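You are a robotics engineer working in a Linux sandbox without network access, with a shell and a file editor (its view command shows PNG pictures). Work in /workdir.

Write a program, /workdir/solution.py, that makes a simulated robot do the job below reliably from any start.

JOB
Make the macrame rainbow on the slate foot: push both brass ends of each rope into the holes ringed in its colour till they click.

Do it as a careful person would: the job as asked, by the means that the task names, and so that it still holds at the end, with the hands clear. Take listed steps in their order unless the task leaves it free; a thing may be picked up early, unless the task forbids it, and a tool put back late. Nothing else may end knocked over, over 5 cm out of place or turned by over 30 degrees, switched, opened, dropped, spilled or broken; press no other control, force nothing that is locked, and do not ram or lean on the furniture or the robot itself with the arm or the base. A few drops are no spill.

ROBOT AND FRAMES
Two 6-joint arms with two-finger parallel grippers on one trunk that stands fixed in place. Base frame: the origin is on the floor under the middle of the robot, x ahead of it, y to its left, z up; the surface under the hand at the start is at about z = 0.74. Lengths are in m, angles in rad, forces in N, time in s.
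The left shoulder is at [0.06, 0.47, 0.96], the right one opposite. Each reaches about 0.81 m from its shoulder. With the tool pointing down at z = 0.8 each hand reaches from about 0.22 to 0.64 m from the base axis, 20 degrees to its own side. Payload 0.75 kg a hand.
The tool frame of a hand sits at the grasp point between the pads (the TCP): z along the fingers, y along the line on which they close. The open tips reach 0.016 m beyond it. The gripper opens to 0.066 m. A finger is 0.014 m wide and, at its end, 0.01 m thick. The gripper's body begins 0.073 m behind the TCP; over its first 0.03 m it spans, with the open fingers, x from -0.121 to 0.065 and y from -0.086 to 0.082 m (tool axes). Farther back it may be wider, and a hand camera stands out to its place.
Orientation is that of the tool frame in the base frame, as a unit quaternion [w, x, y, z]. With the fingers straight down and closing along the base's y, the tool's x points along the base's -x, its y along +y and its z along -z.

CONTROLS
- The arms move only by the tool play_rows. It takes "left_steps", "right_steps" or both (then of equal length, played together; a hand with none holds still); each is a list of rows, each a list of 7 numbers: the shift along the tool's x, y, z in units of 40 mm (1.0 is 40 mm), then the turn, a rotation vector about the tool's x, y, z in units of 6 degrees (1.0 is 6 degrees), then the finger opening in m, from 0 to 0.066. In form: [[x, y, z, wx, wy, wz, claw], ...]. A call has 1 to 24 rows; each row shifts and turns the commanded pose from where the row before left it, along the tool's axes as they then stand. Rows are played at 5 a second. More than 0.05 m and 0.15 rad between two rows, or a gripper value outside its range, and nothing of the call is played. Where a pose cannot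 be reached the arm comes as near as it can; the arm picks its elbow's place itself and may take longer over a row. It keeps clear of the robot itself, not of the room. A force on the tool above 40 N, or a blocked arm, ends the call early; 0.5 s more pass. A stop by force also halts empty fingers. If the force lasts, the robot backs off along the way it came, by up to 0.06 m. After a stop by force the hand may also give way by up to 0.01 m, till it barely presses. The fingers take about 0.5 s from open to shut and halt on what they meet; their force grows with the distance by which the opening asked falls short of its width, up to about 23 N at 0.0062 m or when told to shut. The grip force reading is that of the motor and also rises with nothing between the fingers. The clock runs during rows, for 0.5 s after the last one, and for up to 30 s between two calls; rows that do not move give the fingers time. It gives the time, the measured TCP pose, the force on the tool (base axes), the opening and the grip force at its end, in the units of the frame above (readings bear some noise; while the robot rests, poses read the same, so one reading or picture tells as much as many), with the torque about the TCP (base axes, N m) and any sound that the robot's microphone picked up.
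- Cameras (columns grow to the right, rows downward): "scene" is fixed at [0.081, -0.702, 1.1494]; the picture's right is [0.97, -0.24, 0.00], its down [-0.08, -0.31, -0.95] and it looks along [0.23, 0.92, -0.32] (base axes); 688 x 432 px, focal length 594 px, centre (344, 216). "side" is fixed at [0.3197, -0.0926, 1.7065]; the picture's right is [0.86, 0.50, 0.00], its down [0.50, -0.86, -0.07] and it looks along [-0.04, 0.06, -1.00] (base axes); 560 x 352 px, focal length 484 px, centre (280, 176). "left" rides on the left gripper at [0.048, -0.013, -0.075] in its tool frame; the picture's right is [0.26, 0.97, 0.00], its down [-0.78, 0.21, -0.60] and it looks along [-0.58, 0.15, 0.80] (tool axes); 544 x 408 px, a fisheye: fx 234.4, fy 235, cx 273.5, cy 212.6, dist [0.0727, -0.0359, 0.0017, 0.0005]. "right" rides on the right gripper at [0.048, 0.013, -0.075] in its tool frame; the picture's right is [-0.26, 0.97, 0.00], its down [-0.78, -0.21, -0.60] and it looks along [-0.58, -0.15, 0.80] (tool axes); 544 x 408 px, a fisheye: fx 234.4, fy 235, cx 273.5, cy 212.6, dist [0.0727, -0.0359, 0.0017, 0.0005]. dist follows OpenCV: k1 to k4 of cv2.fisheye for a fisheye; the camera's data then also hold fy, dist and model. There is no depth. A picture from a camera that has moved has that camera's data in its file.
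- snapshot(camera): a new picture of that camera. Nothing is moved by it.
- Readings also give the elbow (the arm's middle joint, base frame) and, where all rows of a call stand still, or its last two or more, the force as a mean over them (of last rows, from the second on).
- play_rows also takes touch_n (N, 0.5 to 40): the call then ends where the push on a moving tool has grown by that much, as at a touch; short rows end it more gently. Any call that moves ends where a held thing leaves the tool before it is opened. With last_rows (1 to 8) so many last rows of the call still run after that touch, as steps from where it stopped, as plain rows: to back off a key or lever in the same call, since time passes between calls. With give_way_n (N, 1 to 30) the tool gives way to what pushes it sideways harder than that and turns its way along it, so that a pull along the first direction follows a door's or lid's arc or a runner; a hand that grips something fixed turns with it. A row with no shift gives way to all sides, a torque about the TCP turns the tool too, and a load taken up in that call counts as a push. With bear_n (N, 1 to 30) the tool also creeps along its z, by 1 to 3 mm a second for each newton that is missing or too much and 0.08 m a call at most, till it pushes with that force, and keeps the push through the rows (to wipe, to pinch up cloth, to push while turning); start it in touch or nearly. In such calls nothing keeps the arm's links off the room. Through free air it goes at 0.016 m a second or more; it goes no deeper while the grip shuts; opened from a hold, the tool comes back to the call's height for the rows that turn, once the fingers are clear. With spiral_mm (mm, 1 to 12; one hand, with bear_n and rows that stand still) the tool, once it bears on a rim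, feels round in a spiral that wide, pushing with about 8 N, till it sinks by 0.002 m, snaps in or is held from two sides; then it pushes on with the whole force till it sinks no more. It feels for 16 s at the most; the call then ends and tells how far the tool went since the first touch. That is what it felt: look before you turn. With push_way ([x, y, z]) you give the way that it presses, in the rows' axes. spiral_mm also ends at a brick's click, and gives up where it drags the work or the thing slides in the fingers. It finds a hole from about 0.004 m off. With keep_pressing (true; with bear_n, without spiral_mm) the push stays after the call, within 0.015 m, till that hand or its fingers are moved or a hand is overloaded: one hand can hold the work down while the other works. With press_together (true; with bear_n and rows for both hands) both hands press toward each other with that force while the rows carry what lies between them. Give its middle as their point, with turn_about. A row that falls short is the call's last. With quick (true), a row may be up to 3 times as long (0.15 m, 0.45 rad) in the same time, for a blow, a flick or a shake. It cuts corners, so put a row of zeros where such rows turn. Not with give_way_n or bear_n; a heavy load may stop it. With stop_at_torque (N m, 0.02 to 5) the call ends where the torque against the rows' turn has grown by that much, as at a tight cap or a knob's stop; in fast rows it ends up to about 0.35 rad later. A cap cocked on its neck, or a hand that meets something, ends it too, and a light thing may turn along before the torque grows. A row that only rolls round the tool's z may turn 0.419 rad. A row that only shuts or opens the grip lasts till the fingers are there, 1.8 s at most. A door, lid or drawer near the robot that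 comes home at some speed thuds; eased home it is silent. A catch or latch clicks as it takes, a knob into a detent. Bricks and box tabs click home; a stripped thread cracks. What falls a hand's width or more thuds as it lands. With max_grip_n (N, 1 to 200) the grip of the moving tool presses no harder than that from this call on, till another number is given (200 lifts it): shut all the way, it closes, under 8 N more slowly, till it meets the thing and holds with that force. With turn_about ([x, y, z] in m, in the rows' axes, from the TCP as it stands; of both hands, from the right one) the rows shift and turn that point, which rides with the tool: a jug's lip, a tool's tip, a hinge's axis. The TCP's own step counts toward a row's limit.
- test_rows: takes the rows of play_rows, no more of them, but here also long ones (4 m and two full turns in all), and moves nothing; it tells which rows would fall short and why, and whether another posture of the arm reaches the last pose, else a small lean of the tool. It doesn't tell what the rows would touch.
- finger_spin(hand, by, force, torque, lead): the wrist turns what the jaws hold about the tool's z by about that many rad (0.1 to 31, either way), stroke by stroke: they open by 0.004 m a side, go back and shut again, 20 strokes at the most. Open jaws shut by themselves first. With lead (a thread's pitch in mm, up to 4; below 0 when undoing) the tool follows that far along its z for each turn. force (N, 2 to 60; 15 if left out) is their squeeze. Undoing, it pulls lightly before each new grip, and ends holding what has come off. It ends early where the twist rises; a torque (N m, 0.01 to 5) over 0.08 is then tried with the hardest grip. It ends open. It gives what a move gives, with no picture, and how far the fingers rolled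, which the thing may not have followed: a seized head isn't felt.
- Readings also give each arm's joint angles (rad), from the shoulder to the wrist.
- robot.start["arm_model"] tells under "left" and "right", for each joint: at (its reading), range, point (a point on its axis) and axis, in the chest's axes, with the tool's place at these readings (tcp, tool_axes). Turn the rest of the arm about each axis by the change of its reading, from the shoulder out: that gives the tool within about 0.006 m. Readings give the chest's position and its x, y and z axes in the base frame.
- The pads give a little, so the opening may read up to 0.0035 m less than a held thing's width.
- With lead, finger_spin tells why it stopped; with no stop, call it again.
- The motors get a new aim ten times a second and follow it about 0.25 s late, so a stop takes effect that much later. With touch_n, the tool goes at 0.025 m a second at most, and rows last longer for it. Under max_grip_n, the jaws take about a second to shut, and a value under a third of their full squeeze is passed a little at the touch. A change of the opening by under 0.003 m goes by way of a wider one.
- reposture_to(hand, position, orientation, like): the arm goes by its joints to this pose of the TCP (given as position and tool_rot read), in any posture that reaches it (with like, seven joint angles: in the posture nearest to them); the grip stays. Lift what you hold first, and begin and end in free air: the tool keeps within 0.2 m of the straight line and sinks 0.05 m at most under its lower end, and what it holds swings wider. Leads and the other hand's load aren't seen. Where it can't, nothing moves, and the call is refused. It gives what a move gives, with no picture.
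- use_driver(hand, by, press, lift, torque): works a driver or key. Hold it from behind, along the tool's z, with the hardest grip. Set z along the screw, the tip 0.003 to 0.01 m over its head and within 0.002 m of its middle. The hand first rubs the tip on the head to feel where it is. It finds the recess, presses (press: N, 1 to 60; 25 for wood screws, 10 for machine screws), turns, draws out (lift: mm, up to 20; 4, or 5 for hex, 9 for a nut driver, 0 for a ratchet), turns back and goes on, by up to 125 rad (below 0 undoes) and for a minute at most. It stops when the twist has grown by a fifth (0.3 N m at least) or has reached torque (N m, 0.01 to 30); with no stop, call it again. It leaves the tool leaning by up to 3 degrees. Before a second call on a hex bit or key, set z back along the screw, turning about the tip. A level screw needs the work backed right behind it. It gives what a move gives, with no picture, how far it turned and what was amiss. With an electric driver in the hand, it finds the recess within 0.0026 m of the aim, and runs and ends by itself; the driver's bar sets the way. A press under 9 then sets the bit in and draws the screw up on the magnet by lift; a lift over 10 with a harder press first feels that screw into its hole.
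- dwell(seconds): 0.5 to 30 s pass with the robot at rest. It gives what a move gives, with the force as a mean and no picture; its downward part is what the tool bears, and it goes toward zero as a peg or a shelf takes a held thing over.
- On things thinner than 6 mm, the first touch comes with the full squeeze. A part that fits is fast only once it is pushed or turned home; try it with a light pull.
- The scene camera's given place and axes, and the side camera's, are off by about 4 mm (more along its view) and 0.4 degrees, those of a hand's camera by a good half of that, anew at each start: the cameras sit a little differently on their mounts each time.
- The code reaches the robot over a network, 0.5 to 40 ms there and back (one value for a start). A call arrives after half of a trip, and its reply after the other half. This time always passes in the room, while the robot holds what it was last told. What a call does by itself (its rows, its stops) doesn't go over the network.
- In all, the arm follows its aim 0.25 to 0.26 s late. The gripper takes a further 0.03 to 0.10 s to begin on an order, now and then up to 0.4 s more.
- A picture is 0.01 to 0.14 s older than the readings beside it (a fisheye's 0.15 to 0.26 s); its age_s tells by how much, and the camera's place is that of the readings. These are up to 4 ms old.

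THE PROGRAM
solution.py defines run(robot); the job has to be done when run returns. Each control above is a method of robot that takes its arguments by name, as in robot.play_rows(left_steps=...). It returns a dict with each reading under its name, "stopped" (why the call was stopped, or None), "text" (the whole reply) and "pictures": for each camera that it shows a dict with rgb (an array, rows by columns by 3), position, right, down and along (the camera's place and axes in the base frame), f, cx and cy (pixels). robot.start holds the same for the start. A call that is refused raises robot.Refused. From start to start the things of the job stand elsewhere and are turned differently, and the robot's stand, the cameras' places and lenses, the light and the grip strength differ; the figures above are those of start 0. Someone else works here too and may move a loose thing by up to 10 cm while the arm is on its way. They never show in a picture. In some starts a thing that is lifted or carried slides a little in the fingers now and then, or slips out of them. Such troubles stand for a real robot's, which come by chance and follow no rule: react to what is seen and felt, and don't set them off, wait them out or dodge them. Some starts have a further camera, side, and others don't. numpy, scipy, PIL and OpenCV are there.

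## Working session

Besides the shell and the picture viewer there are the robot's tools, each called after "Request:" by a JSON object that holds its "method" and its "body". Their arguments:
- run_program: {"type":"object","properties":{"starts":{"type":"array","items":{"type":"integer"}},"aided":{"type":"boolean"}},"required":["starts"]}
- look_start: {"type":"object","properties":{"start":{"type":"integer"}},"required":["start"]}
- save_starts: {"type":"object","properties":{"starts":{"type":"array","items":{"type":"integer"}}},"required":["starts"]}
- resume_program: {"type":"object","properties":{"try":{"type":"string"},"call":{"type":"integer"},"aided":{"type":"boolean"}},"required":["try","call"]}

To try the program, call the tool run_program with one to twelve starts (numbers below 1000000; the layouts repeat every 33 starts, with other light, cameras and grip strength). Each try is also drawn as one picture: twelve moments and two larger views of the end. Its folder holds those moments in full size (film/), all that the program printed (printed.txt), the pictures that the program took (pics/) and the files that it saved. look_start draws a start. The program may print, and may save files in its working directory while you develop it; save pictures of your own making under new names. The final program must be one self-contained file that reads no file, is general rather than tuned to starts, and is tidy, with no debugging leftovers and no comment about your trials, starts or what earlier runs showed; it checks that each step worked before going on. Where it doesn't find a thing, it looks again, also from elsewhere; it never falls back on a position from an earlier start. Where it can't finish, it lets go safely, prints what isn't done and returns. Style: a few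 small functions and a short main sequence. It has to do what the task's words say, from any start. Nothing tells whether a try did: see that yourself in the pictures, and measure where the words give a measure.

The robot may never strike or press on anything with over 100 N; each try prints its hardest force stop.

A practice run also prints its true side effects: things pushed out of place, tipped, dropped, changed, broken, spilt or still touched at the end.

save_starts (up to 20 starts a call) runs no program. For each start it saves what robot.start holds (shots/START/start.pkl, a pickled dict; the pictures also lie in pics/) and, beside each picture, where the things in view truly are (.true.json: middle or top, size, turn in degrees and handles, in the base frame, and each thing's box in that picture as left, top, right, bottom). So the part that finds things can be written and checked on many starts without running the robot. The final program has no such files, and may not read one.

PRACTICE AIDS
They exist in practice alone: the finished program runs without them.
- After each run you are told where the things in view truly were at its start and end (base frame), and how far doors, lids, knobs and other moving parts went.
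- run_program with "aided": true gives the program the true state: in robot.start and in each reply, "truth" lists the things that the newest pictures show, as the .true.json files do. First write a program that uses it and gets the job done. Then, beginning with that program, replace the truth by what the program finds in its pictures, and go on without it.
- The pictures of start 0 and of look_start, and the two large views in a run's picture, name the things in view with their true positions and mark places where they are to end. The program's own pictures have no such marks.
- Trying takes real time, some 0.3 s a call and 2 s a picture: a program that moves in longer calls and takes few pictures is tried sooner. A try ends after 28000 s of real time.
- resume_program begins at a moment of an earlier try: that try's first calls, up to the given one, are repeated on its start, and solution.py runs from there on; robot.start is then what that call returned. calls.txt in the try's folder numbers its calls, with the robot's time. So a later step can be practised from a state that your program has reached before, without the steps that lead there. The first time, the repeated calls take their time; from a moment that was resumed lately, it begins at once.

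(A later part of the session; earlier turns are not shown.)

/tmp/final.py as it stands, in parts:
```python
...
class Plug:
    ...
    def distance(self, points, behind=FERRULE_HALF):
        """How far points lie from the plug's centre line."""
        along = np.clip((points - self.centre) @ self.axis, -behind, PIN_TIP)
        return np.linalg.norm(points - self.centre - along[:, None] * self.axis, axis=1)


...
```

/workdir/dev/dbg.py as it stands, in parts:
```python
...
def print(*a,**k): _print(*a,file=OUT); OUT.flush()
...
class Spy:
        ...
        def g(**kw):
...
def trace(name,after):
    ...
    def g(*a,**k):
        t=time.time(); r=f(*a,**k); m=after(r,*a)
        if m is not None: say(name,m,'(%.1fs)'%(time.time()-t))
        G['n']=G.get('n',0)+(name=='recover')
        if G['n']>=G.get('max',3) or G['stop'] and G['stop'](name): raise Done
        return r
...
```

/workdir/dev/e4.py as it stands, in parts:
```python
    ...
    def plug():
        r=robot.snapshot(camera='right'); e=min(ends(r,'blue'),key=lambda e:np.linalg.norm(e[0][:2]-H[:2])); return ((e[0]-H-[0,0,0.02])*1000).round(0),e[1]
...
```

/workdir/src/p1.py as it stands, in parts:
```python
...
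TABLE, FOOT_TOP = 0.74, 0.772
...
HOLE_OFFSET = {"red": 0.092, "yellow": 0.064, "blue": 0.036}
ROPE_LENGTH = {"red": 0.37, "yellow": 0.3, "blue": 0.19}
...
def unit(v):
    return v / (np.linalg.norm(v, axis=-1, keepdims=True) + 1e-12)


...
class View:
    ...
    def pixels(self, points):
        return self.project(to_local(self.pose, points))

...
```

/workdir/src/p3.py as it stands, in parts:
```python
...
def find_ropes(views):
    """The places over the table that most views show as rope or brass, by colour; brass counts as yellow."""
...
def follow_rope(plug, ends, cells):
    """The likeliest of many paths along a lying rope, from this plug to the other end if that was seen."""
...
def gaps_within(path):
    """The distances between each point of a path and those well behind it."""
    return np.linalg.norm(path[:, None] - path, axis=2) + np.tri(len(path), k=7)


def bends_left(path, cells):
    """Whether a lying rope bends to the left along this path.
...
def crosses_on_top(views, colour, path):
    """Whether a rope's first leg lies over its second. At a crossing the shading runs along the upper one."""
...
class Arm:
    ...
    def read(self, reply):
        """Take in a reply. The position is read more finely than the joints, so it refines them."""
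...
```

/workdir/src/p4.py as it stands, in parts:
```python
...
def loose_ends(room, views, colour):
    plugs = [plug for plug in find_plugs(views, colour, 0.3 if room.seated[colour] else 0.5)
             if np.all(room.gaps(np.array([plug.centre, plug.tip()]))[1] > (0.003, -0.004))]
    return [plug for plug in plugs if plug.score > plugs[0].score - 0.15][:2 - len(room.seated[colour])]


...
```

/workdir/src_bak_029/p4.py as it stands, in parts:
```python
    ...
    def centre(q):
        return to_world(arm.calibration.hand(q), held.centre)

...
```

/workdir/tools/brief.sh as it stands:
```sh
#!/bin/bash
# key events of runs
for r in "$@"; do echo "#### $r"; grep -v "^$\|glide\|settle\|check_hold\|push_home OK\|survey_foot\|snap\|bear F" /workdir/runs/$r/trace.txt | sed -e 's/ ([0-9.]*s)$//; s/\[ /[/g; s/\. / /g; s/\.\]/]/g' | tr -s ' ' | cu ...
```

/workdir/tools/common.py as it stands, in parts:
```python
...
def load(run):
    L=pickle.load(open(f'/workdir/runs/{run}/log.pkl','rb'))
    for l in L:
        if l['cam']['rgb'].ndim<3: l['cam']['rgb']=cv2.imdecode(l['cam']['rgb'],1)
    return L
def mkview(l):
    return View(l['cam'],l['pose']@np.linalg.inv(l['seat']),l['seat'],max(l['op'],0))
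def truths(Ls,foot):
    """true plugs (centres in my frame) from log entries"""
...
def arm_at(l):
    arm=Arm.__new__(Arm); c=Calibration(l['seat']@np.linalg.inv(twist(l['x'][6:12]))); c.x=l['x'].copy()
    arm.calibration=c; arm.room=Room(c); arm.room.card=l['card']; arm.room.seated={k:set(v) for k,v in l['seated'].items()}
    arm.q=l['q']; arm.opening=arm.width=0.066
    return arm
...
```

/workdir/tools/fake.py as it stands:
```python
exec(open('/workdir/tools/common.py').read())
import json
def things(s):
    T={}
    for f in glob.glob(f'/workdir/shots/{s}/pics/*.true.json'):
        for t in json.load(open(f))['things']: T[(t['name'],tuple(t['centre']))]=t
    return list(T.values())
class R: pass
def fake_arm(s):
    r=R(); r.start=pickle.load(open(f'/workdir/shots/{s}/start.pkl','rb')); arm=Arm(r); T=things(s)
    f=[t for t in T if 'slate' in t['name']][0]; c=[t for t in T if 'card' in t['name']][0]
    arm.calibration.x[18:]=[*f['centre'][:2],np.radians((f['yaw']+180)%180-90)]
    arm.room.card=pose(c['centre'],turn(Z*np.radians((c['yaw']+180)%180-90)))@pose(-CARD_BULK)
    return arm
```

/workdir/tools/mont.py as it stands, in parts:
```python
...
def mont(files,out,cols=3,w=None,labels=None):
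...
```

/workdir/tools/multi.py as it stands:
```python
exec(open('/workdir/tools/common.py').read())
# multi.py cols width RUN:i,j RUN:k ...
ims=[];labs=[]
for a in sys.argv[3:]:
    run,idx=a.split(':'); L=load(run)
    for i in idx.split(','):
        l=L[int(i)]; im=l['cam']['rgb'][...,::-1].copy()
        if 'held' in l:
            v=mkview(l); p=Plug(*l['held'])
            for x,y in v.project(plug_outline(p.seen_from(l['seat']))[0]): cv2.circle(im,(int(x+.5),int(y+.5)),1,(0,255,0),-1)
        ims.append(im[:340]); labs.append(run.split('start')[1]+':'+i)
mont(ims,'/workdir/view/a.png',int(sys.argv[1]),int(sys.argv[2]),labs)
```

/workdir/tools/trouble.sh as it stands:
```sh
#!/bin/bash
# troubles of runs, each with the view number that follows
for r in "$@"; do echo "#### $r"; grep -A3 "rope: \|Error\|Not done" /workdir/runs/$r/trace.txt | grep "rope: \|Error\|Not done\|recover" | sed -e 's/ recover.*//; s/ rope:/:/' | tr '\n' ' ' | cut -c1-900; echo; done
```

```bash
cd /workdir && ls runs/063_start619 runs/063_start619/film | head -40; tools/trouble.sh 063_start601 063_start604 063_start619 063_start596 063_start602 063_start605 063_start607 063_start609; python tools/multi.py 4 480 063_start619:-2,-1 063_start602:-2,-1 063_start609:-2,-1 063_start604:-2,-1
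```

```text
runs/063_start619:
calls.txt
film
film.png
log.pkl
pics
printed.txt
solution.py
trace.txt

runs/063_start619/film:
00_0s.png
01_32s.png
02_66s.png
03_104s.png
04_148s.png
05_208s.png
06_321s.png
07_446s.png
08_578s.png
09_680s.png
10_795s.png
11_887s.png
#### 063_start601
red: something is in the fingers' way [122 139s v22] red: something is in the fingers' way [237 285s v42] red: provoked [279 333s v50] yellow: the grip is too shallow [498 600s v85] yellow: provoked [612 740s v105] blue: provoked [840 1007s v145] 

#### 063_start604
red: something is in the fingers' way [55 68s v12] red: provoked [200 254s v40] yellow: provoked [488 618s v91] yellow: the fingers closed on nothing, or on the wrong thing blue: the plug slipped out of the fingers blue: provoked [766 963s v142] blue: no loose end can be gripped [783 980s v146] 

#### 063_start619
red: provoked [169 204s v31] yellow: provoked [416 507s v78] blue: provoked [653 801s v118] 

#### 063_start596
red: provoked [146 165s v28] yellow: provoked [386 448s v69] blue: provoked [648 758s v112] 

#### 063_start602
red: the plug slipped out of the fingers red: the fingers closed on nothing, or on the wrong thing [212 263s v42] red: provoked [343 439s v64] yellow: provoked [564 714s v103] blue: provoked [823 1035s v143] blue: something is in the fingers' way [856 1079s v147] 

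#### 063_start605
red: provoked [144 166s v26] yellow: no loose end can be gripped [367 441s v61] yellow: provoked [413 499s v69] blue: provoked [622 748s v108] 

#### 063_start607
red: provoked [168 211s v29] red: the fingers closed on nothing, or on the wrong thing [202 257s v34] red: an end of the red rope has come out [291 365s v47] yellow: provoked [508 624s v85] blue: provoked [717 870s v121] blue: no loose end can be gripped [730 883s v124] blue: no loose end can be gripped [743 895s v127] 

#### 063_start609
red: the fingers closed on nothing, or on the wrong thing [157 187s v34] red: provoked [206 245s v42] yellow: the arm fell short: stopped in row 3 (right hand): the held thing left the tool; the commanded pose is now the measured one [411 503s v73] yellow: the fingers closed on nothing, or on the wrong thing [444 547s v77] yellow: provoked [513 638s v89] yellow: no loose end can be gripped [555 693s v97] blue: provoked [741 920s v131] 
```

View /workdir/view/a.png

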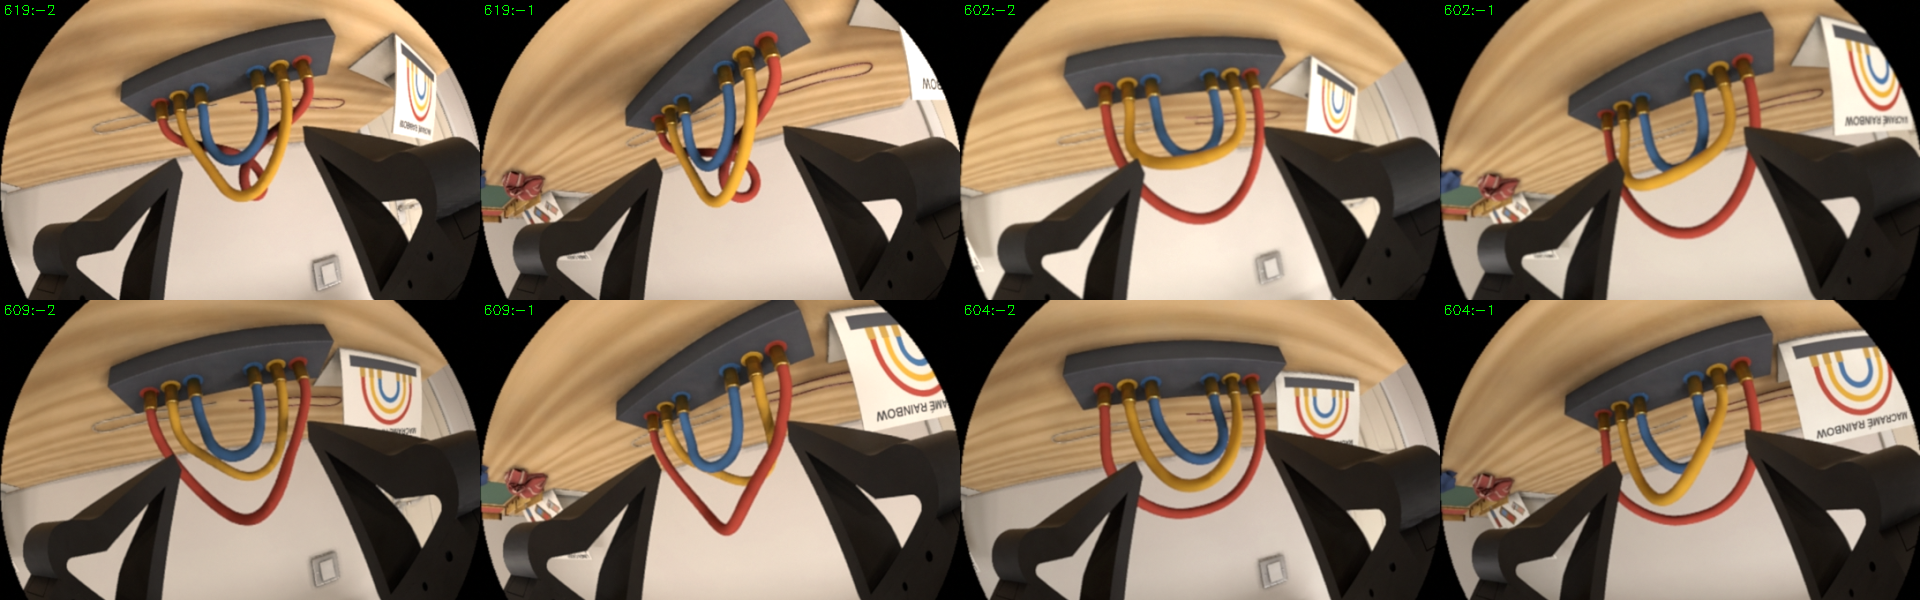

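```bash
cd /workdir && tools/brief.sh 063_start619 | sed -n 1,42p; grep -n "press \|snap\|pop\|NOT HELD" runs/063_start602/trace.txt | cut -c1-150; tools/brief.sh 063_start607 | sed -n 18,62p
```

```text
#### 063_start619
[34 29s v10] loose_ends red 0.74@[239 -3 748][-0.5 0.9 -0 ] 0.68@[203 -24 749][-0.5 0.9 0 ]
[42 37s v12] loose_ends red 0.86@[239 -3 748][-0.5 0.9 -0 ] 0.72@[202 -22 748][-0.5 0.9 -0 ]
[42 37s v12] crosses_on_top True
[42 37s v12] plan_grasp cost 0.92 at [239 -3 748] (foot [-189 241 -24]) ax [-0.49 0.87 -0.02] z [-0.28 0.49 -0.82] op 0.021 y-3.5 wrist 1
[42 37s v12] bends_left True
[48 46s v13] refine_plug moved [-0.2 0.1 0 ] score 0.91 close 0.96
[50 48s v14] sidestep 0.3 score 0.99
[58 58s v15] pick_up held [3.5 0 14.7] ang 55 fit 0.55 w 0.0145
 [64] REFUSED reposture_to it found no way there; nothing moved
 [65] REFUSED reposture_to it found no way there; nothing moved
[76 87s v17] carry_first heading -0 side -1
[86 100s v19] enter_hole probe -1.5 depth 2.7 tip [ 0.2 -92.5 -2.7]
[91 106s v20] withdraw depth -9.0
[111 133s v22] enter_hole probe 0.5 depth 6.1 tip [ 1.2 -92.5 -6.1]
[118 142s v22] press True depth 14.7
[135 161s v25] loose_ends red 0.70@[496 -328 761][-0.6 -0.3 -0.8]
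[142 168s v27] loose_ends red 0.88@[496 -329 760][-0.6 -0.2 -0.8]
[142 168s v27] plan_grasp cost 0.18 at [496 -329 760] (foot [-71 -159 -12]) ax [-0.61 -0.24 -0.76] z [0.39 -0.02 -0.92] op 0.029 y0.0 wrist 1
[146 174s v28] refine_plug moved [-0.1 0 0 ] score 0.92 close 0.91
[148 176s v29] sidestep -0.3 score 0.95
[154 183s v30] pick_up held [0.5 0 10.8] ang 67 fit 0.47 w 0.0145
[161 190s v30] carry_second heading 0
[165 196s v31] PROVOKED at [51.4 18.4 -3.1]
red rope: provoked
[169 204s v31] recover opening 0.066
[183 217s v35] loose_ends red 0.65@[513 -231 786][-0.5 0.7 -0.5]
[191 226s v37] loose_ends red 0.64@[514 -231 784][-0.6 0.7 -0.4]
[191 226s v37] plan_grasp cost 2.06 at [514 -231 784] (foot [-17 -75 12]) ax [-0.56 0.73 -0.4 ] z [0.3 0.4 -0.87] op 0.020 y0.0 wrist 1
[195 233s v38] refine_plug moved [-0.1 -0.1 0 ] score 0.72 close 0.85
[197 236s v39] sidestep -0.6 score 0.87
[203 243s v40] pick_up held [4.3 -0 12.1] ang 57 fit 0.61 w 0.0145
[209 249s v40] carry_second heading 0
[217 259s v42] enter_hole probe -1.5 depth 4.0 tip [0.5 91.6 -4 ]
[223 266s v42] press True depth 14.1
[235 280s v44] inspect {'red': {1, -1}, 'yellow': set(), 'blue': set()}
[255 298s v50] loose_ends yellow 0.87@[296 26 748][-0.2 1 0 ] 0.85@[335 36 748][-0.3 1 -0 ]
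[255 298s v50] plan_grasp cost 0.41 at [296 26 748] (foot [-124 245 -24]) ax [-0.23 0.97 0.01] z [-0.08 0.47 -0.88] op 0.029 y-0.0 wrist 1
[255 298s v50] rope_in_the_way blue
[275 317s v56] loose_ends blue 0.73@[391 -85 750][0.6 0.8 -0.1]
[285 327s v58] loose_ends blue 0.83@[391 -85 750][0.6 0.8 -0.1]
[285 327s v58] plan_drag cost 0.25 at [336 -148 748] (foot [-151 69 -24]) ax [-0.97 -0.24 0 ] z [-0 0.01 -1 ] op 0.029 y-0.0 wrist 1 shift [ -0 -180 8] n3
60:   [175 211.2 play_rows] {'heard': 'snap'}
62:[177 213s v37] press True depth 13.8 (17.3s)
149:   [433 555.7 play_rows] {'heard': 'snap'}
151:[435 558s v79] press True depth 19.0 (11.8s)
187:   [521 655.9 play_rows] {'heard': 'snap'}
189:[523 658s v96] press True depth 13.4 (15.8s)
253:   [657 835.4 play_rows] {'heard': 'snap'}
255:[659 838s v116] press True depth 19.2 (25.0s)
293:   [759 955.1 play_rows] {'heard': 'snap'}
295:[761 957s v134] press True depth 13.6 (12.7s)
365:   [942 1183.2 play_rows] {'heard': 'snap'}
367:[944 1185s v162] press True depth 13.7 (11.3s)
[144 179s v26] refine_plug moved [-0.1 -0.1 0.2] score 0.95 close 0.91
[147 183s v27] sidestep 0.5 score 0.95
[155 193s v28] pick_up held [7.3 -0 14.2] ang 60 fit 0.64 w 0.0145
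[160 198s v28] carry_second heading 0
[164 204s v29] PROVOKED at [52.1 18.9 -4.3]
red rope: provoked
[168 211s v29] recover opening 0.066
[180 222s v32] loose_ends red 0.43@[419 -116 810][0.4 -0.3 -0.9]
[186 228s v34] loose_ends red 0.37@[445 -131 792][-0.1 0.6 -0.8]
[186 228s v34] plan_grasp cost 3.76 at [445 -131 792] (foot [-7 -79 20]) ax [-0.12 0.58 -0.81] z [0.43 -0.14 -0.89] op 0.029 y0.0 wrist 1
[186 228s v34] hidden_ends [(array([40 , 8.4, -3.7]), array([-0., -0., -1]))]
[186 228s v34] plan_rehang cost 0.79 at [482 -39 813] (foot [40 8 41]) ax [0 0 -1] z [0.87 -0.35 -0.34] op 0.029 y-0.0 wrist -1 shift [-114.3 -21.3 38.7]
red rope: the fingers closed on nothing, or on the wrong thing
[202 257s v34] recover opening 0.066
[217 271s v37] loose_ends red 
[217 271s v37] plan_grasp none
[217 271s v37] hidden_ends [(array([40.7, -42.7, -5.1]), array([-0., -0., -1]))]
[217 271s v37] plan_rehang cost 2.56 at [488 -90 812] (foot [41 -43 40]) ax [0 0 -1] z [0.42 0.84 -0.34] op 0.029 y0.0 wrist -1 shift [-120.7 29.4 40.1]
 [228 293.9 play_rows] {'heard': 'pop'}
[232 301s v37] drag_clear done
[236 304s v38] FOOT MOVED [0.4429 -0.0517 0.1119] [0.4159 -0.0573 -0.0362]
[245 312s v40] loose_ends red 0.86@[321 -119 748][-0.3 -1 -0 ]
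[245 312s v40] plan_grasp cost 2.35 at [321 -119 748] (foot [-93 -67 -24]) ax [-0.28 -0.96 -0.01] z [-0.09 -0.45 -0.89] op 0.020 y-0.0 wrist 1
[249 318s v41] refine_plug moved [-0 0.9 -0.2] score 0.97 close 0.97
[251 320s v42] sidestep 0.5 score 0.98
[256 326s v43] pick_up held [3.4 -0 12.9] ang 55 fit 0.52 w 0.0144
[265 334s v43] carry_second heading 0
[273 344s v45] enter_hole probe -1.5 depth 6.0 tip [0.6 92.1 -6 ]
[279 352s v45] press True depth 13.6
red rope: an end of the red rope has come out
[291 365s v47] recover opening 0.066
[301 374s v50] loose_ends red 
[301 374s v50] plan_grasp none
[301 374s v50] hidden_ends [(array([32.1, 2.7, -3.1]), array([-0., -0., -1]))]
[301 374s v50] plan_rehang cost 0.96 at [450 -52 799] (foot [32 3 27]) ax [0 0 -1] z [0.83 0.45 -0.34] op 0.029 y-0.0 wrist 1 shift [-108.1 1.3 38.1]
[317 406s v50] drag_clear done
[328 415s v53] loose_ends red 0.76@[368 -36 769][-0.2 -0.1 -1 ]
[328 415s v53] plan_grasp cost 0.76 at [368 -36 769] (foot [-50 15 -3]) ax [-0.21 -0.15 -0.97] z [0.76 -0.12 -0.64] op 0.029 y-0.0 wrist 1
[333 421s v54] refine_plug moved [-0.2 0.1 -0.3] score 0.90 close 0.91
[336 425s v55] sidestep 0.0 score 0.94
[341 430s v56] pick_up held [3.5 0 16 ] ang 66 fit 0.29 w 0.0146
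[346 435s v56] carry_second heading -24
[353 444s v58] enter_hole probe -1.5 depth 0.5 tip [ 0.6 -89.3 -0.5]
[357 448s v59] withdraw depth -7.8
[364 457s v60] enter_hole probe 0.5 depth 6.0 tip [ 1 -93 -6]
```

```bash
cd /workdir && cat > tools/t66.py <<'EOF'
exec(open('/workdir/tools/common.py').read())
ims=[];labs=[]
for a in sys.argv[1:]:
  run,col,idx=a.split(':'); L=load(run)
  for i in map(int,idx.split(',')):
    l=L[i]; views=[mkview(L[k]) for k in l['survey']]; arm=arm_at(l)
    ends=loose_ends(arm.room,views,col); ropes=find_ropes(views); cells=ropes[col]
    im=np.full((500,500,3),255,np.uint8); c=np.mean([e.centre for e in ends],0)[:2]-0.06*np.mean([e.axis for e in ends],0)[:2]
    P=lambda p:(int(250-(p[1]-c[1])*1600),int(250-(p[0]-c[0])*1600))
    for k,cl in (('red',(150,150,255)),('yellow',(120,230,230)),('blue',(255,190,150))):
        for p in ropes[k]: cv2.circle(im,P(p),3,cl,-1)
    for p in cells: cv2.circle(im,P(p),1,(90,90,90),-1)
    for e,cl in zip(ends,((0,160,0),(200,0,200))):
        path=follow_rope(e,ends,cells); cv2.polylines(im,[np.array([P(p) for p in path])],False,cl,2); cv2.circle(im,P(e.centre),6,cl,-1)
        print(run,i,e.centre,'left',bends_left(path,cells),'top',crosses_on_top(views,col,path),'share',np.mean(gaps_within(path).min(1) < 0.008))
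    ims+= [im, views[-3].picture['rgb'][...,::-1].copy()]; labs+=[run+':%d'%i,'']
mont(ims,'/workdir/view/a.png',4,480,labs)
EOF
python tools/t66.py 063_start619:red:10,12 062_start619:red:10 061_start619:red:10
```

```text
063_start619 10 [ 0.239 -0.003  0.748] left False top True share 0.2777777777777778
063_start619 10 [ 0.203 -0.024  0.749] left True top False share 0.25
063_start619 12 [ 0.239 -0.003  0.748] left False top False share 0.2777777777777778
063_start619 12 [ 0.203 -0.023  0.748] left True top True share 0.2777777777777778
062_start619 10 [ 0.239 -0.003  0.748] left False top True share 0.4444444444444444
062_start619 10 [ 0.203 -0.023  0.749] left True top False share 0.25
061_start619 10 [ 0.239 -0.003  0.748] left False top True share 0.25
061_start619 10 [ 0.203 -0.023  0.749] left True top False share 0.25
```

View /workdir/view/a.png

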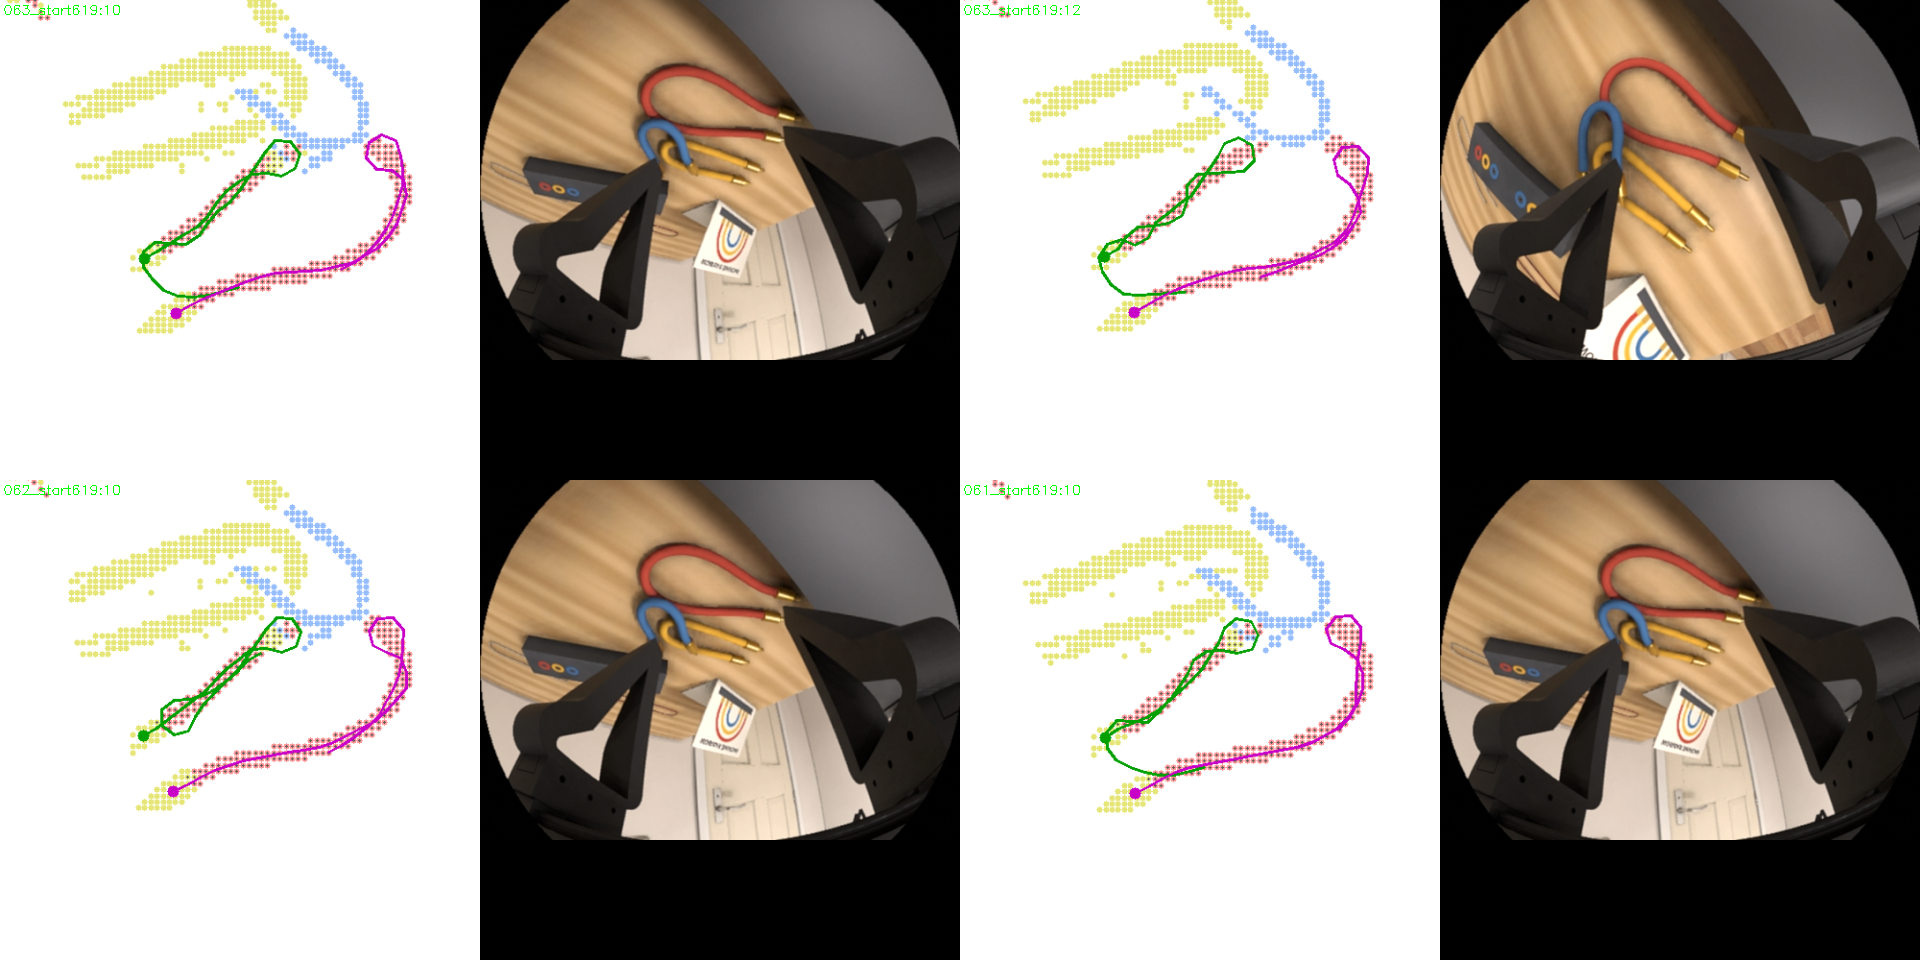

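```bash
cd /workdir && cat tools/cache_first.py; cat tools/cross3.py; cat tools/path.py; ls -la view/*.pkl dev /tmp/*.pkl 2>/dev/null
```

```text
exec(open('/workdir/tools/fake.py').read())
# cache first-end surveys (plugs, rope cells, truth) for tuning the curl
D=[]
for run in sys.argv[2:]:
    L=load(run); prev=None
    for k,l in enumerate(L):
        if 'survey' not in l: continue
        colour=[c for c in HOLE_OFFSET if len(l['seated'][c])<2][0]
        if l['seated'][colour]: continue
        ft=[t for x in L[:k+1] for t in x['truth'] or [] if 'slate' in t['name']][-1]
        M=l['foot']@np.linalg.inv(pose(np.array(ft['centre'])+[0,0,0.016],turn(Z*np.radians((ft['yaw']+180)%180-90))))
        T=[];mid=None
        for i in l['survey']:
            for t in L[i]['truth'] or []:
                if t['name'].startswith(colour):
                    c=to_world(M,np.array(t['centre']))
                    if 'brass' not in t['name']: mid=c
                    elif all(np.linalg.norm(c-o)>0.008 for o in T): T.append(c)
        if len(T)!=2 or mid is None: continue
        key=(colour,tuple(np.round(np.sum(T,0),2)))
        if key==prev: continue
        prev=key
        arm=fake_arm(int(run.split('start')[1])%33); arm.calibration.x=l['x']; arm.room.card=l['card']; arm.room.seated=l['seated']
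        views=[mkview(L[i]) for i in l['survey']]; P=find_plugs(views,colour); RR=find_ropes(views)
        D.append(dict(name='%s:%d'%(run[1:].replace('_start','-'),k),colour=colour,P=[(p.centre,p.axis,p.score) for p in P],R=RR,T=T,mid=mid,x=l['x'],card=l['card']))
pickle.dump(D,open(sys.argv[1],'wb'))
exec(open('/workdir/tools/common.py').read())
import re
from multiprocessing import Pool
def one(run):
    try: L=load(run)
    except Exception: return []
    o=[]; seen=set()
    for line in open(f'/workdir/runs/{run}/trace.txt'):
        m=re.search(r'v(\d+)\] loose_ends (\w+) (.*)',line)
        if m: last=m
        if 'plan_grasp' not in line: continue
        k,colour=int(last[1]),last[2]; l=L[k]
        if l['seated'][colour] or k in seen: continue
        seen.add(k)
        P=[Plug(np.array(a.split(),float)/1000,np.array(b.split(),float),colour) for a,b in re.findall(r'@\[(.*?)\]\[(.*?)\]',last[3])]
        if len(P)<2: continue
        views=[mkview(L[i]) for i in l['survey']]; cells=find_ropes(views)[colour]
        old=[follow_rope(p,[],cells) for p in P]; new=[follow_rope(p,P,cells) for p in P]
        f=lambda paths:' '.join(('L' if bends_left(p,cells) else 'R')+('t' if crosses_on_top(views,colour,p) else '') for p in paths)
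        a,b=f(old),f(new); im=None
        if a!=b or 't' in b or b[0]==b.split()[1][0]:
            c=np.mean([p.centre-0.08*p.axis for p in P],0); t=np.arange(0.13,-0.13,-0.001)
            G=np.r_[c[:2],TABLE+0.009]+t[:,None,None]*X+t[None,:,None]*Y
            V=views[min(4,len(views)-1)]; im=cv2.remap(V.picture['rgb'][...,::-1].copy(),V.pixels(G).astype(np.float32),None,1)
            g=lambda p:(int((c[1]+0.13-p[1])/0.001),int((c[0]+0.13-p[0])/0.001))
            for path,col in zip(new,((0,255,0),(255,255,255))):
                cv2.circle(im,g(path[0]),4,col,-1)
                for x in path: cv2.circle(im,g(x),1,col,-1)
        o.append((im,'%s:%d %s > %s'%(run[1:3]+run[8:].replace('t','_'),k,a,b),[np.linalg.norm(p[-1]-q.centre[:2]) for p,q in zip(new,P[::-1])],colour))
    return o
if __name__=='__main__':
    R=sum(Pool(2).map(one,sys.argv[1:],1),[]); print(len(R))
    for c in HOLE_OFFSET: print(c,np.percentile([r[2] for r in R if r[3]==c],[10,50,90,97]))
    A=[r for r in R if r[0] is not None]; print(len(A)); mont([r[0] for r in A],'/workdir/view/a.png',7,260,[r[1] for r in A])
exec(open('/workdir/tools/common.py').read())
# path.py colour RUN:k ...
colour=sys.argv[1]; ims=[];labs=[]
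for a in sys.argv[2:]:
    run,ks=a.split(':'); L=load(run)
    for k in ks.split(','):
        idx=L[int(k)]['survey']; views=[mkview(L[i]) for i in idx]
        cells=find_ropes(views)[colour]; plugs=find_plugs(views,colour,0.5)[:2]
        c=np.mean([p.centre-0.07*p.axis for p in plugs],0); t=np.arange(0.11,-0.11,-0.0005)
        G=np.r_[c[:2],TABLE+0.009]+t[:,None,None]*X+t[None,:,None]*Y
        V=views[4]; im=cv2.remap(V.picture['rgb'][...,::-1].copy(),V.pixels(G).astype(np.float32),None,1)
        f=lambda p:(int((c[1]+0.11-p[1])/0.0005),int((c[0]+0.11-p[0])/0.0005))
        for p in cells: cv2.circle(im,f(p),0,(0,0,0),-1)
        lab=run[9:]+':'+k
        for p,col in zip(plugs,((0,0,255),(255,0,0))):
            for x in follow_rope(p,cells): cv2.circle(im,f(x),2,col,-1)
            lab+=' %s%s'%('L' if bends_left(p,cells) else 'R','top' if crosses_on_top(views,p,cells) else '')
        ims.append(im); labs.append(lab)
mont(ims,'/workdir/view/a.png',3,440,labs)
-rw-r--r-- 1 agent agent   3893441 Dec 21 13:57 /tmp/c1.pkl
-rw-r--r-- 1 agent agent   2941051 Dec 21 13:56 /tmp/c2.pkl
-rw-r--r-- 1 agent agent   3069190 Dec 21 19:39 /tmp/card_030_start0.pkl
-rw-r--r-- 1 agent agent   2994856 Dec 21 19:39 /tmp/card_030_start10.pkl
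-rw-r--r-- 1 agent agent   3132667 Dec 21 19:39 /tmp/card_030_start12.pkl
-rw-r--r-- 1 agent agent   3139791 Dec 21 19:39 /tmp/card_030_start13.pkl
-rw-r--r-- 1 agent agent   3130726 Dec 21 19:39 /tmp/card_030_start14.pkl
-rw-r--r-- 1 agent agent   3116442 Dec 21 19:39 /tmp/card_030_start19.pkl
-rw-r--r-- 1 agent agent   3082791 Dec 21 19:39 /tmp/card_030_start2.pkl
-rw-r--r-- 1 agent agent   3168301 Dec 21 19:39 /tmp/card_030_start21.pkl
-rw-r--r-- 1 agent agent   2999897 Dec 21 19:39 /tmp/card_030_start4.pkl
-rw-r--r-- 1 agent agent   2989241 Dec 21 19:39 /tmp/card_030_start5.pkl
-rw-r--r-- 1 agent agent   3271241 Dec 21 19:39 /tmp/card_030_start7.pkl
-rw-r--r-- 1 agent agent   3259257 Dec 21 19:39 /tmp/card_030_start9.pkl
-rw-r--r-- 1 agent agent   3082964 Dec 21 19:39 /tmp/card_031_start0.pkl
-rw-r--r-- 1 agent agent   3125963 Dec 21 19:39 /tmp/card_031_start10.pkl
-rw-r--r-- 1 agent agent   3111935 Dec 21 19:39 /tmp/card_031_start12.pkl
-rw-r--r-- 1 agent agent   3034791 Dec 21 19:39 /tmp/card_031_start14.pkl
-rw-r--r-- 1 agent agent   3023200 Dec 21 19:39 /tmp/card_031_start21.pkl
-rw-r--r-- 1 agent agent   3065065 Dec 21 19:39 /tmp/card_031_start4.pkl
-rw-r--r-- 1 agent agent   3111629 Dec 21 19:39 /tmp/card_031_start41.pkl
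-rw-r--r-- 1 agent agent   3313612 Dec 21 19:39 /tmp/card_031_start44.pkl
-rw-r--r-- 1 agent agent   2993552 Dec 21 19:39 /tmp/card_031_start48.pkl
-rw-r--r-- 1 agent agent   2992647 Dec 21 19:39 /tmp/card_031_start52.pkl
-rw-r--r-- 1 agent agent   3150883 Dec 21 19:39 /tmp/card_031_start53.pkl
-rw-r--r-- 1 agent agent   3122661 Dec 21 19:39 /tmp/card_032_start10.pkl
-rw-r--r-- 1 agent agent   3119411 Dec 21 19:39 /tmp/card_032_start15.pkl
-rw-r--r-- 1 agent agent   3199777 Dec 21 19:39 /tmp/card_032_start17.pkl
-rw-r--r-- 1 agent agent   3093716 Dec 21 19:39 /tmp/card_032_start20.pkl
-rw-r--r-- 1 agent agent   3196250 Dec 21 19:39 /tmp/card_032_start3.pkl
-rw-r--r-- 1 agent agent   3135829 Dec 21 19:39 /tmp/card_032_start33.pkl
-rw-r--r-- 1 agent agent   3195797 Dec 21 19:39 /tmp/card_032_start37.pkl
-rw-r--r-- 1 agent agent   3095603 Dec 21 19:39 /tmp/card_032_start39.pkl
-rw-r--r-- 1 agent agent   3064572 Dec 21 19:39 /tmp/card_032_start43.pkl
-rw-r--r-- 1 agent agent   3227440 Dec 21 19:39 /tmp/card_032_start5.pkl
-rw-r--r-- 1 agent agent   3312315 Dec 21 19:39 /tmp/card_032_start6.pkl
-rw-r--r-- 1 agent agent   3155115 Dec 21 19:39 /tmp/card_032_start8.pkl
-rw-r--r-- 1 agent agent   3122964 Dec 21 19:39 /tmp/card_033_start10.pkl
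-rw-r--r-- 1 agent agent   3119749 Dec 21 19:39 /tmp/card_033_start15.pkl
-rw-r--r-- 1 agent agent   3144121 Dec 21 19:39 /tmp/card_033_start33.pkl
-rw-r--r-- 1 agent agent   3088158 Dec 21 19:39 /tmp/card_033_start34.pkl
-rw-r--r-- 1 agent agent   3323704 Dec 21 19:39 /tmp/card_033_start36.pkl
-rw-r--r-- 1 agent agent   3070806 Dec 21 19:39 /tmp/card_033_start38.pkl
-rw-r--r-- 1 agent agent   3107334 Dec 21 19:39 /tmp/card_033_start40.pkl
-rw-r--r-- 1 agent agent   3064774 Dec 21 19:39 /tmp/card_033_start43.pkl
-rw-r--r-- 1 agent agent   3110539 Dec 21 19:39 /tmp/card_033_start46.pkl
-rw-r--r-- 1 agent agent   3117839 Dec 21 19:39 /tmp/card_033_start49.pkl
-rw-r--r-- 1 agent agent   3228013 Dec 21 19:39 /tmp/card_033_start5.pkl
-rw-r--r-- 1 agent agent   3206062 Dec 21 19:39 /tmp/card_033_start51.pkl
-rw-r--r-- 1 agent agent   2940963 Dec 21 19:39 /tmp/card_034_start13.pkl
-rw-r--r-- 1 agent agent   3006770 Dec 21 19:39 /tmp/card_034_start16.pkl
-rw-r--r-- 1 agent agent   3135551 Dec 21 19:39 /tmp/card_034_start33.pkl
-rw-r--r-- 1 agent agent   3099554 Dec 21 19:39 /tmp/card_034_start34.pkl
-rw-r--r-- 1 agent agent   3201166 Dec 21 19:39 /tmp/card_034_start37.pkl
-rw-r--r-- 1 agent agent   3059895 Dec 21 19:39 /tmp/card_034_start38.pkl
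-rw-r--r-- 1 agent agent   3103704 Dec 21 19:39 /tmp/card_034_start46.pkl
-rw-r--r-- 1 agent agent   3117645 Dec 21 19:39 /tmp/card_034_start49.pkl
-rw-r--r-- 1 agent agent   2997044 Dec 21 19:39 /tmp/card_034_start52.pkl
-rw-r--r-- 1 agent agent   3143042 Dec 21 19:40 /tmp/card_034_start67.pkl
-rw-r--r-- 1 agent agent   3292025 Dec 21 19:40 /tmp/card_034_start71.pkl
-rw-r--r-- 1 agent agent   3001511 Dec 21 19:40 /tmp/card_034_start76.pkl
-rw-r--r-- 1 agent agent   3086727 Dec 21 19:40 /tmp/card_035_start34.pkl
-rw-r--r-- 1 agent agent   3050905 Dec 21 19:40 /tmp/card_035_start68.pkl
-rw-r--r-- 1 agent agent   3086130 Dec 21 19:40 /tmp/card_035_start69.pkl
-rw-r--r-- 1 agent agent   3212440 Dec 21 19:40 /tmp/card_035_start72.pkl
-rw-r--r-- 1 agent agent   3400051 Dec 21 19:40 /tmp/card_035_start73.pkl
-rw-r--r-- 1 agent agent   3232309 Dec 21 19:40 /tmp/card_035_start74.pkl
-rw-r--r-- 1 agent agent   3134098 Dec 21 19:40 /tmp/card_035_start75.pkl
-rw-r--r-- 1 agent agent   3131970 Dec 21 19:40 /tmp/card_035_start77.pkl
-rw-r--r-- 1 agent agent   3234826 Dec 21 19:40 /tmp/card_035_start78.pkl
-rw-r--r-- 1 agent agent   3189434 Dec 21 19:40 /tmp/card_035_start80.pkl
-rw-r--r-- 1 agent agent   3264431 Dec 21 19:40 /tmp/card_035_start81.pkl
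-rw-r--r-- 1 agent agent   3109648 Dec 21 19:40 /tmp/card_035_start83.pkl
-rw-r--r-- 1 agent agent   5951291 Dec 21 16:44 /tmp/cells.pkl
-rw-r--r-- 1 agent agent 156628310 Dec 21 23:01 /tmp/cross.pkl
-rw-r--r-- 1 agent agent  48653224 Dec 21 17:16 /tmp/curl.pkl
-rw-r--r-- 1 agent agent    316421 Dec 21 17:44 /tmp/held.pkl
-rw-r--r-- 1 agent agent  11293868 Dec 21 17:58 /tmp/t42.pkl

dev:
total 280
drwxr-xr-x  2 agent agent   4096 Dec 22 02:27 .
drwxr-xr-x 24 agent agent   4096 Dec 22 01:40 ..
-rw-r--r--  1 agent agent 188122 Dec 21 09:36 cal.pkl
-rw-r--r--  1 agent agent   6125 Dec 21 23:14 dbg.py
-rw-r--r--  1 agent agent   1410 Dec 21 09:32 e1.py
-rw-r--r--  1 agent agent    492 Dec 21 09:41 e2.py
-rw-r--r--  1 agent agent    804 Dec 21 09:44 e3.py
-rw-r--r--  1 agent agent   1103 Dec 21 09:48 e4.py
-rw-r--r--  1 agent agent   1063 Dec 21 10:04 e5.py
-rw-r--r--  1 agent agent    498 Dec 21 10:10 e6.py
-rw-r--r--  1 agent agent    745 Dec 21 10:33 e7.py
-rw-r--r--  1 agent agent    580 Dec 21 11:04 e8.py
-rw-r--r--  1 agent agent    927 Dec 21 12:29 e9.py
-rw-r--r--  1 agent agent   2093 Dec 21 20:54 jam.py
-rw-r--r--  1 agent agent   1219 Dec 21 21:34 jam2.py
-rw-r--r--  1 agent agent   1908 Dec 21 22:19 jam3.py
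-rw-r--r--  1 agent agent   3054 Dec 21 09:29 lib0.py
-rw-r--r--  1 agent agent   4426 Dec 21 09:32 lib1.py
-rw-r--r--  1 agent agent   3422 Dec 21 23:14 presslog.py
-rw-r--r--  1 agent agent    494 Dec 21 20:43 probe1.py
-rw-r--r--  1 agent agent    609 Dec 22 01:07 provoke.py
-rw-r--r--  1 agent agent    770 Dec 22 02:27 provoke2.py
-rw-r--r--  1 agent agent   3898 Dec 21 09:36 vis1.py
```

```bash
cd /workdir && cat > tools/cache2.py <<'EOF'
exec(open('/workdir/tools/common.py').read())
import re
from multiprocessing import Pool
def one(run):
    try: L=load(run)
    except Exception: return []
    o=[]; seen=set()
    for line in open(f'/workdir/runs/{run}/trace.txt'):
        m=re.search(r'v(\d+)\] loose_ends (\w+) (.*)',line)
        if m: last=m
        if 'plan_grasp' not in line: continue
        k,colour=int(last[1]),last[2]; l=L[k]
        if l['seated'][colour] or k in seen: continue
        seen.add(k)
        P=[(np.array(a.split(),float)/1000,np.array(b.split(),float)) for a,b in re.findall(r'@\[(.*?)\]\[(.*?)\]',last[3])]
        if not P: continue
        views=[mkview(L[i]) for i in l['survey']]; R=find_ropes(views)
        try: T=[p for n,p,t in truths([L[i] for i in l['survey']]+[x for x in L[:k] if any('slate' in t['name'] for t in x['truth'] or [])][-1:][:0],l['foot']) if n==colour]
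        except Exception: T=[]
        c=np.mean([p[0]-0.07*unit(p[1]) for p in P],0); t=np.arange(0.13,-0.13,-0.001)
        G=np.r_[c[:2],TABLE+0.009]+t[:,None,None]*X+t[None,:,None]*Y
        V=views[min(4,len(views)-1)]; im=cv2.remap(V.picture['rgb'][...,::-1].copy(),V.pixels(G).astype(np.float32),None,1)
        o.append(dict(run=run,k=k,colour=colour,P=P,R={a:b.astype(np.float32) for a,b in R.items()},T=T,c=c,im=im))
    return o
if __name__=='__main__':
    D=sum(Pool(2).map(one,sys.argv[1:],1),[]); print(len(D)); pickle.dump(D,open('/tmp/trace2.pkl','wb'))
EOF
rm /tmp/card_0*.pkl; ls runs | awk -F_ '$1>=54' | wc -l; time python tools/cache2.py $(ls runs | awk -F_ '$1>=54')
```

```text
84
376
real	1m37.398s
user	3m6.681s
sys	0m3.353s
```

```bash
cd /workdir && cat > tools/t67.py <<'EOF'
exec(open('/workdir/tools/common.py').read())
from multiprocessing import Pool
D=pickle.load(open('/tmp/trace2.pkl','rb'))
old_follow=follow_rope
def new_follow(plug, ends, cells, W=6, RAD=0.012, CAP=2.5):
    rope, turns = cKDTree(np.vstack([cells, [plug.centre] * 5])[:, :2]), np.linspace(-0.9, 0.9, 13)
    paths, ways, costs = plug.centre[None, None, :2], np.arctan2(-plug.axis[1:2], -plug.axis[:1]), np.zeros(1)
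    for _ in np.arange(0.02, ROPE_LENGTH[plug.colour], 0.01):
        ways, paths = (ways[:, None] + turns).ravel(), np.repeat(paths, len(turns), 0)
        places = paths[:, -1] + 0.01 * np.c_[np.cos(ways), np.sin(ways)]
        costs = (costs[:, None] + turns ** 2).ravel() + np.minimum(rope.query(places, 5)[0].mean(1) / 0.005, CAP) ** 2
        costs += W * np.any(np.linalg.norm(paths[:, :-2] - places[:, None], axis=2) < RAD, 1)
        order = np.argsort(costs)
        distinct = np.unique(np.c_[places / 0.004, ways / 0.25][order].round(), axis=0, return_index=True)[1]
        keep = order[np.sort(distinct)[:300]]
        paths, ways, costs = np.concatenate([paths, places[:, None]], 1)[keep], ways[keep], costs[keep]
    last = np.c_[paths[:, -1], np.full(len(paths), plug.centre[2])]
    for end in ends:
        costs += 9 * (plug.distance(last, 0.06) < end.distance(last, 0.06) - 0.005)
    return paths[costs.argmin()]
VAR={'old':old_follow}
for a in sys.argv[1:]:
    VAR[a]=functools.partial(new_follow,**eval('dict(%s)'%a))
def one(d):
    P=[Plug(c,a,d['colour']) for c,a in d['P']]; cells=d['R'][d['colour']].astype(float); o={}
    for n,f in VAR.items():
        paths=[f(p,P,cells) for p in P]
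        miss=[]
        for p,path in zip(P,paths):
            others=[t for t in d['T'] if np.linalg.norm(t-p.centre)>0.014]
            miss.append(np.linalg.norm(path[-1]-others[0][:2]) if len(others)==1 else np.nan)
        st=[np.diff(p,axis=0)@(1,1j) for p in paths]
        o[n]=dict(paths=paths,left=[bends_left(p,cells) for p in paths],turn=[np.angle(s[1:]/s[:-1]).sum() for s in st],miss=miss,share=[np.mean(gaps_within(p).min(1)<0.008) for p in paths])
    return o
if __name__=='__main__':
    R=Pool(2).map(one,D,4); pickle.dump(R,open('/tmp/t67.pkl','wb'))
    for n in VAR:
        miss=np.concatenate([r[n]['miss'] for r in R]); share=np.concatenate([r[n]['share'] for r in R])
        print(n,'miss>4cm',np.sum(miss>0.04),'of',np.sum(miss>=0),'same side',sum(len(r[n]['left'])==2 and r[n]['left'][0]==r[n]['left'][1] for r in R),
          'same turn',sum(len(r[n]['left'])==2 and r[n]['turn'][0]*r[n]['turn'][1]>0 for r in R),'doubled',np.sum(share>=0.16),'differs',sum(r[n]['left']!=r['old']['left'] for r in R))
EOF
time python tools/t67.py W=3,RAD=0.01 W=6,RAD=0.01 W=6,RAD=0.008 W=3,RAD=0.01,CAP=2
```

```text
old miss>4cm 432 of 653 same side 12 same turn 16 doubled 25 differs 0
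W=3,RAD=0.01 miss>4cm 425 of 653 same side 16 same turn 16 doubled 0 differs 44
W=6,RAD=0.01 miss>4cm 425 of 653 same side 13 same turn 13 doubled 1 differs 44
W=6,RAD=0.008 miss>4cm 425 of 653 same side 12 same turn 12 doubled 0 differs 44
W=3,RAD=0.01,CAP=2 miss>4cm 426 of 653 same side 12 same turn 12 doubled 0 differs 45
real	4m30.576s
user	8m39.643s
sys	0m15.784s
```

```bash
cd /workdir && cat > tools/t68.py <<'EOF'
exec(open('/workdir/tools/common.py').read())
D=pickle.load(open('/tmp/trace2.pkl','rb')); R=pickle.load(open('/tmp/t67.pkl','rb')); n=sys.argv[1]
for c in HOLE_OFFSET:
    for v in ('old',n):
        m=np.concatenate([r[v]['miss'] for d,r in zip(D,R) if d['colour']==c]); print(c,v,np.nanpercentile(m,[5,25,50,75,95]))
ims=[];labs=[]
for d,r in zip(D,R):
    o=r[n]
    if o['left']!=r['old']['left'] or len(o['left'])==2 and o['left'][0]==o['left'][1]:
        im=d['im'].copy(); c=d['c']; g=lambda p:(int((c[1]+0.13-p[1])/0.001),int((c[0]+0.13-p[0])/0.001))
        for path,col in zip(o['paths'],((0,255,0),(255,255,255))):
            cv2.circle(im,g(path[0]),4,col,-1)
            for x in path: cv2.circle(im,g(x),1,col,-1)
        f=lambda l:''.join('L' if x else 'R' for x in l)
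        ims.append(im); labs.append('%s_%s:%d %s>%s'%(d['run'][1:3],d['run'][9:],d['k'],f(r['old']['left']),f(o['left'])))
print(len(ims)); s=int(sys.argv[2]); mont(ims[s:s+28],'/workdir/view/a.png',7,260,labs[s:s+28])
EOF
python tools/t68.py W=6,RAD=0.008 0
```

```text
red old [0.037 0.043 0.046 0.049 0.06 ]
red W=6,RAD=0.008 [0.036 0.043 0.046 0.05  0.057]
yellow old [0.017 0.024 0.028 0.032 0.036]
yellow W=6,RAD=0.008 [0.014 0.019 0.024 0.029 0.035]
blue old [0.042 0.044 0.046 0.047 0.049]
blue W=6,RAD=0.008 [0.042 0.044 0.046 0.047 0.049]
52
```

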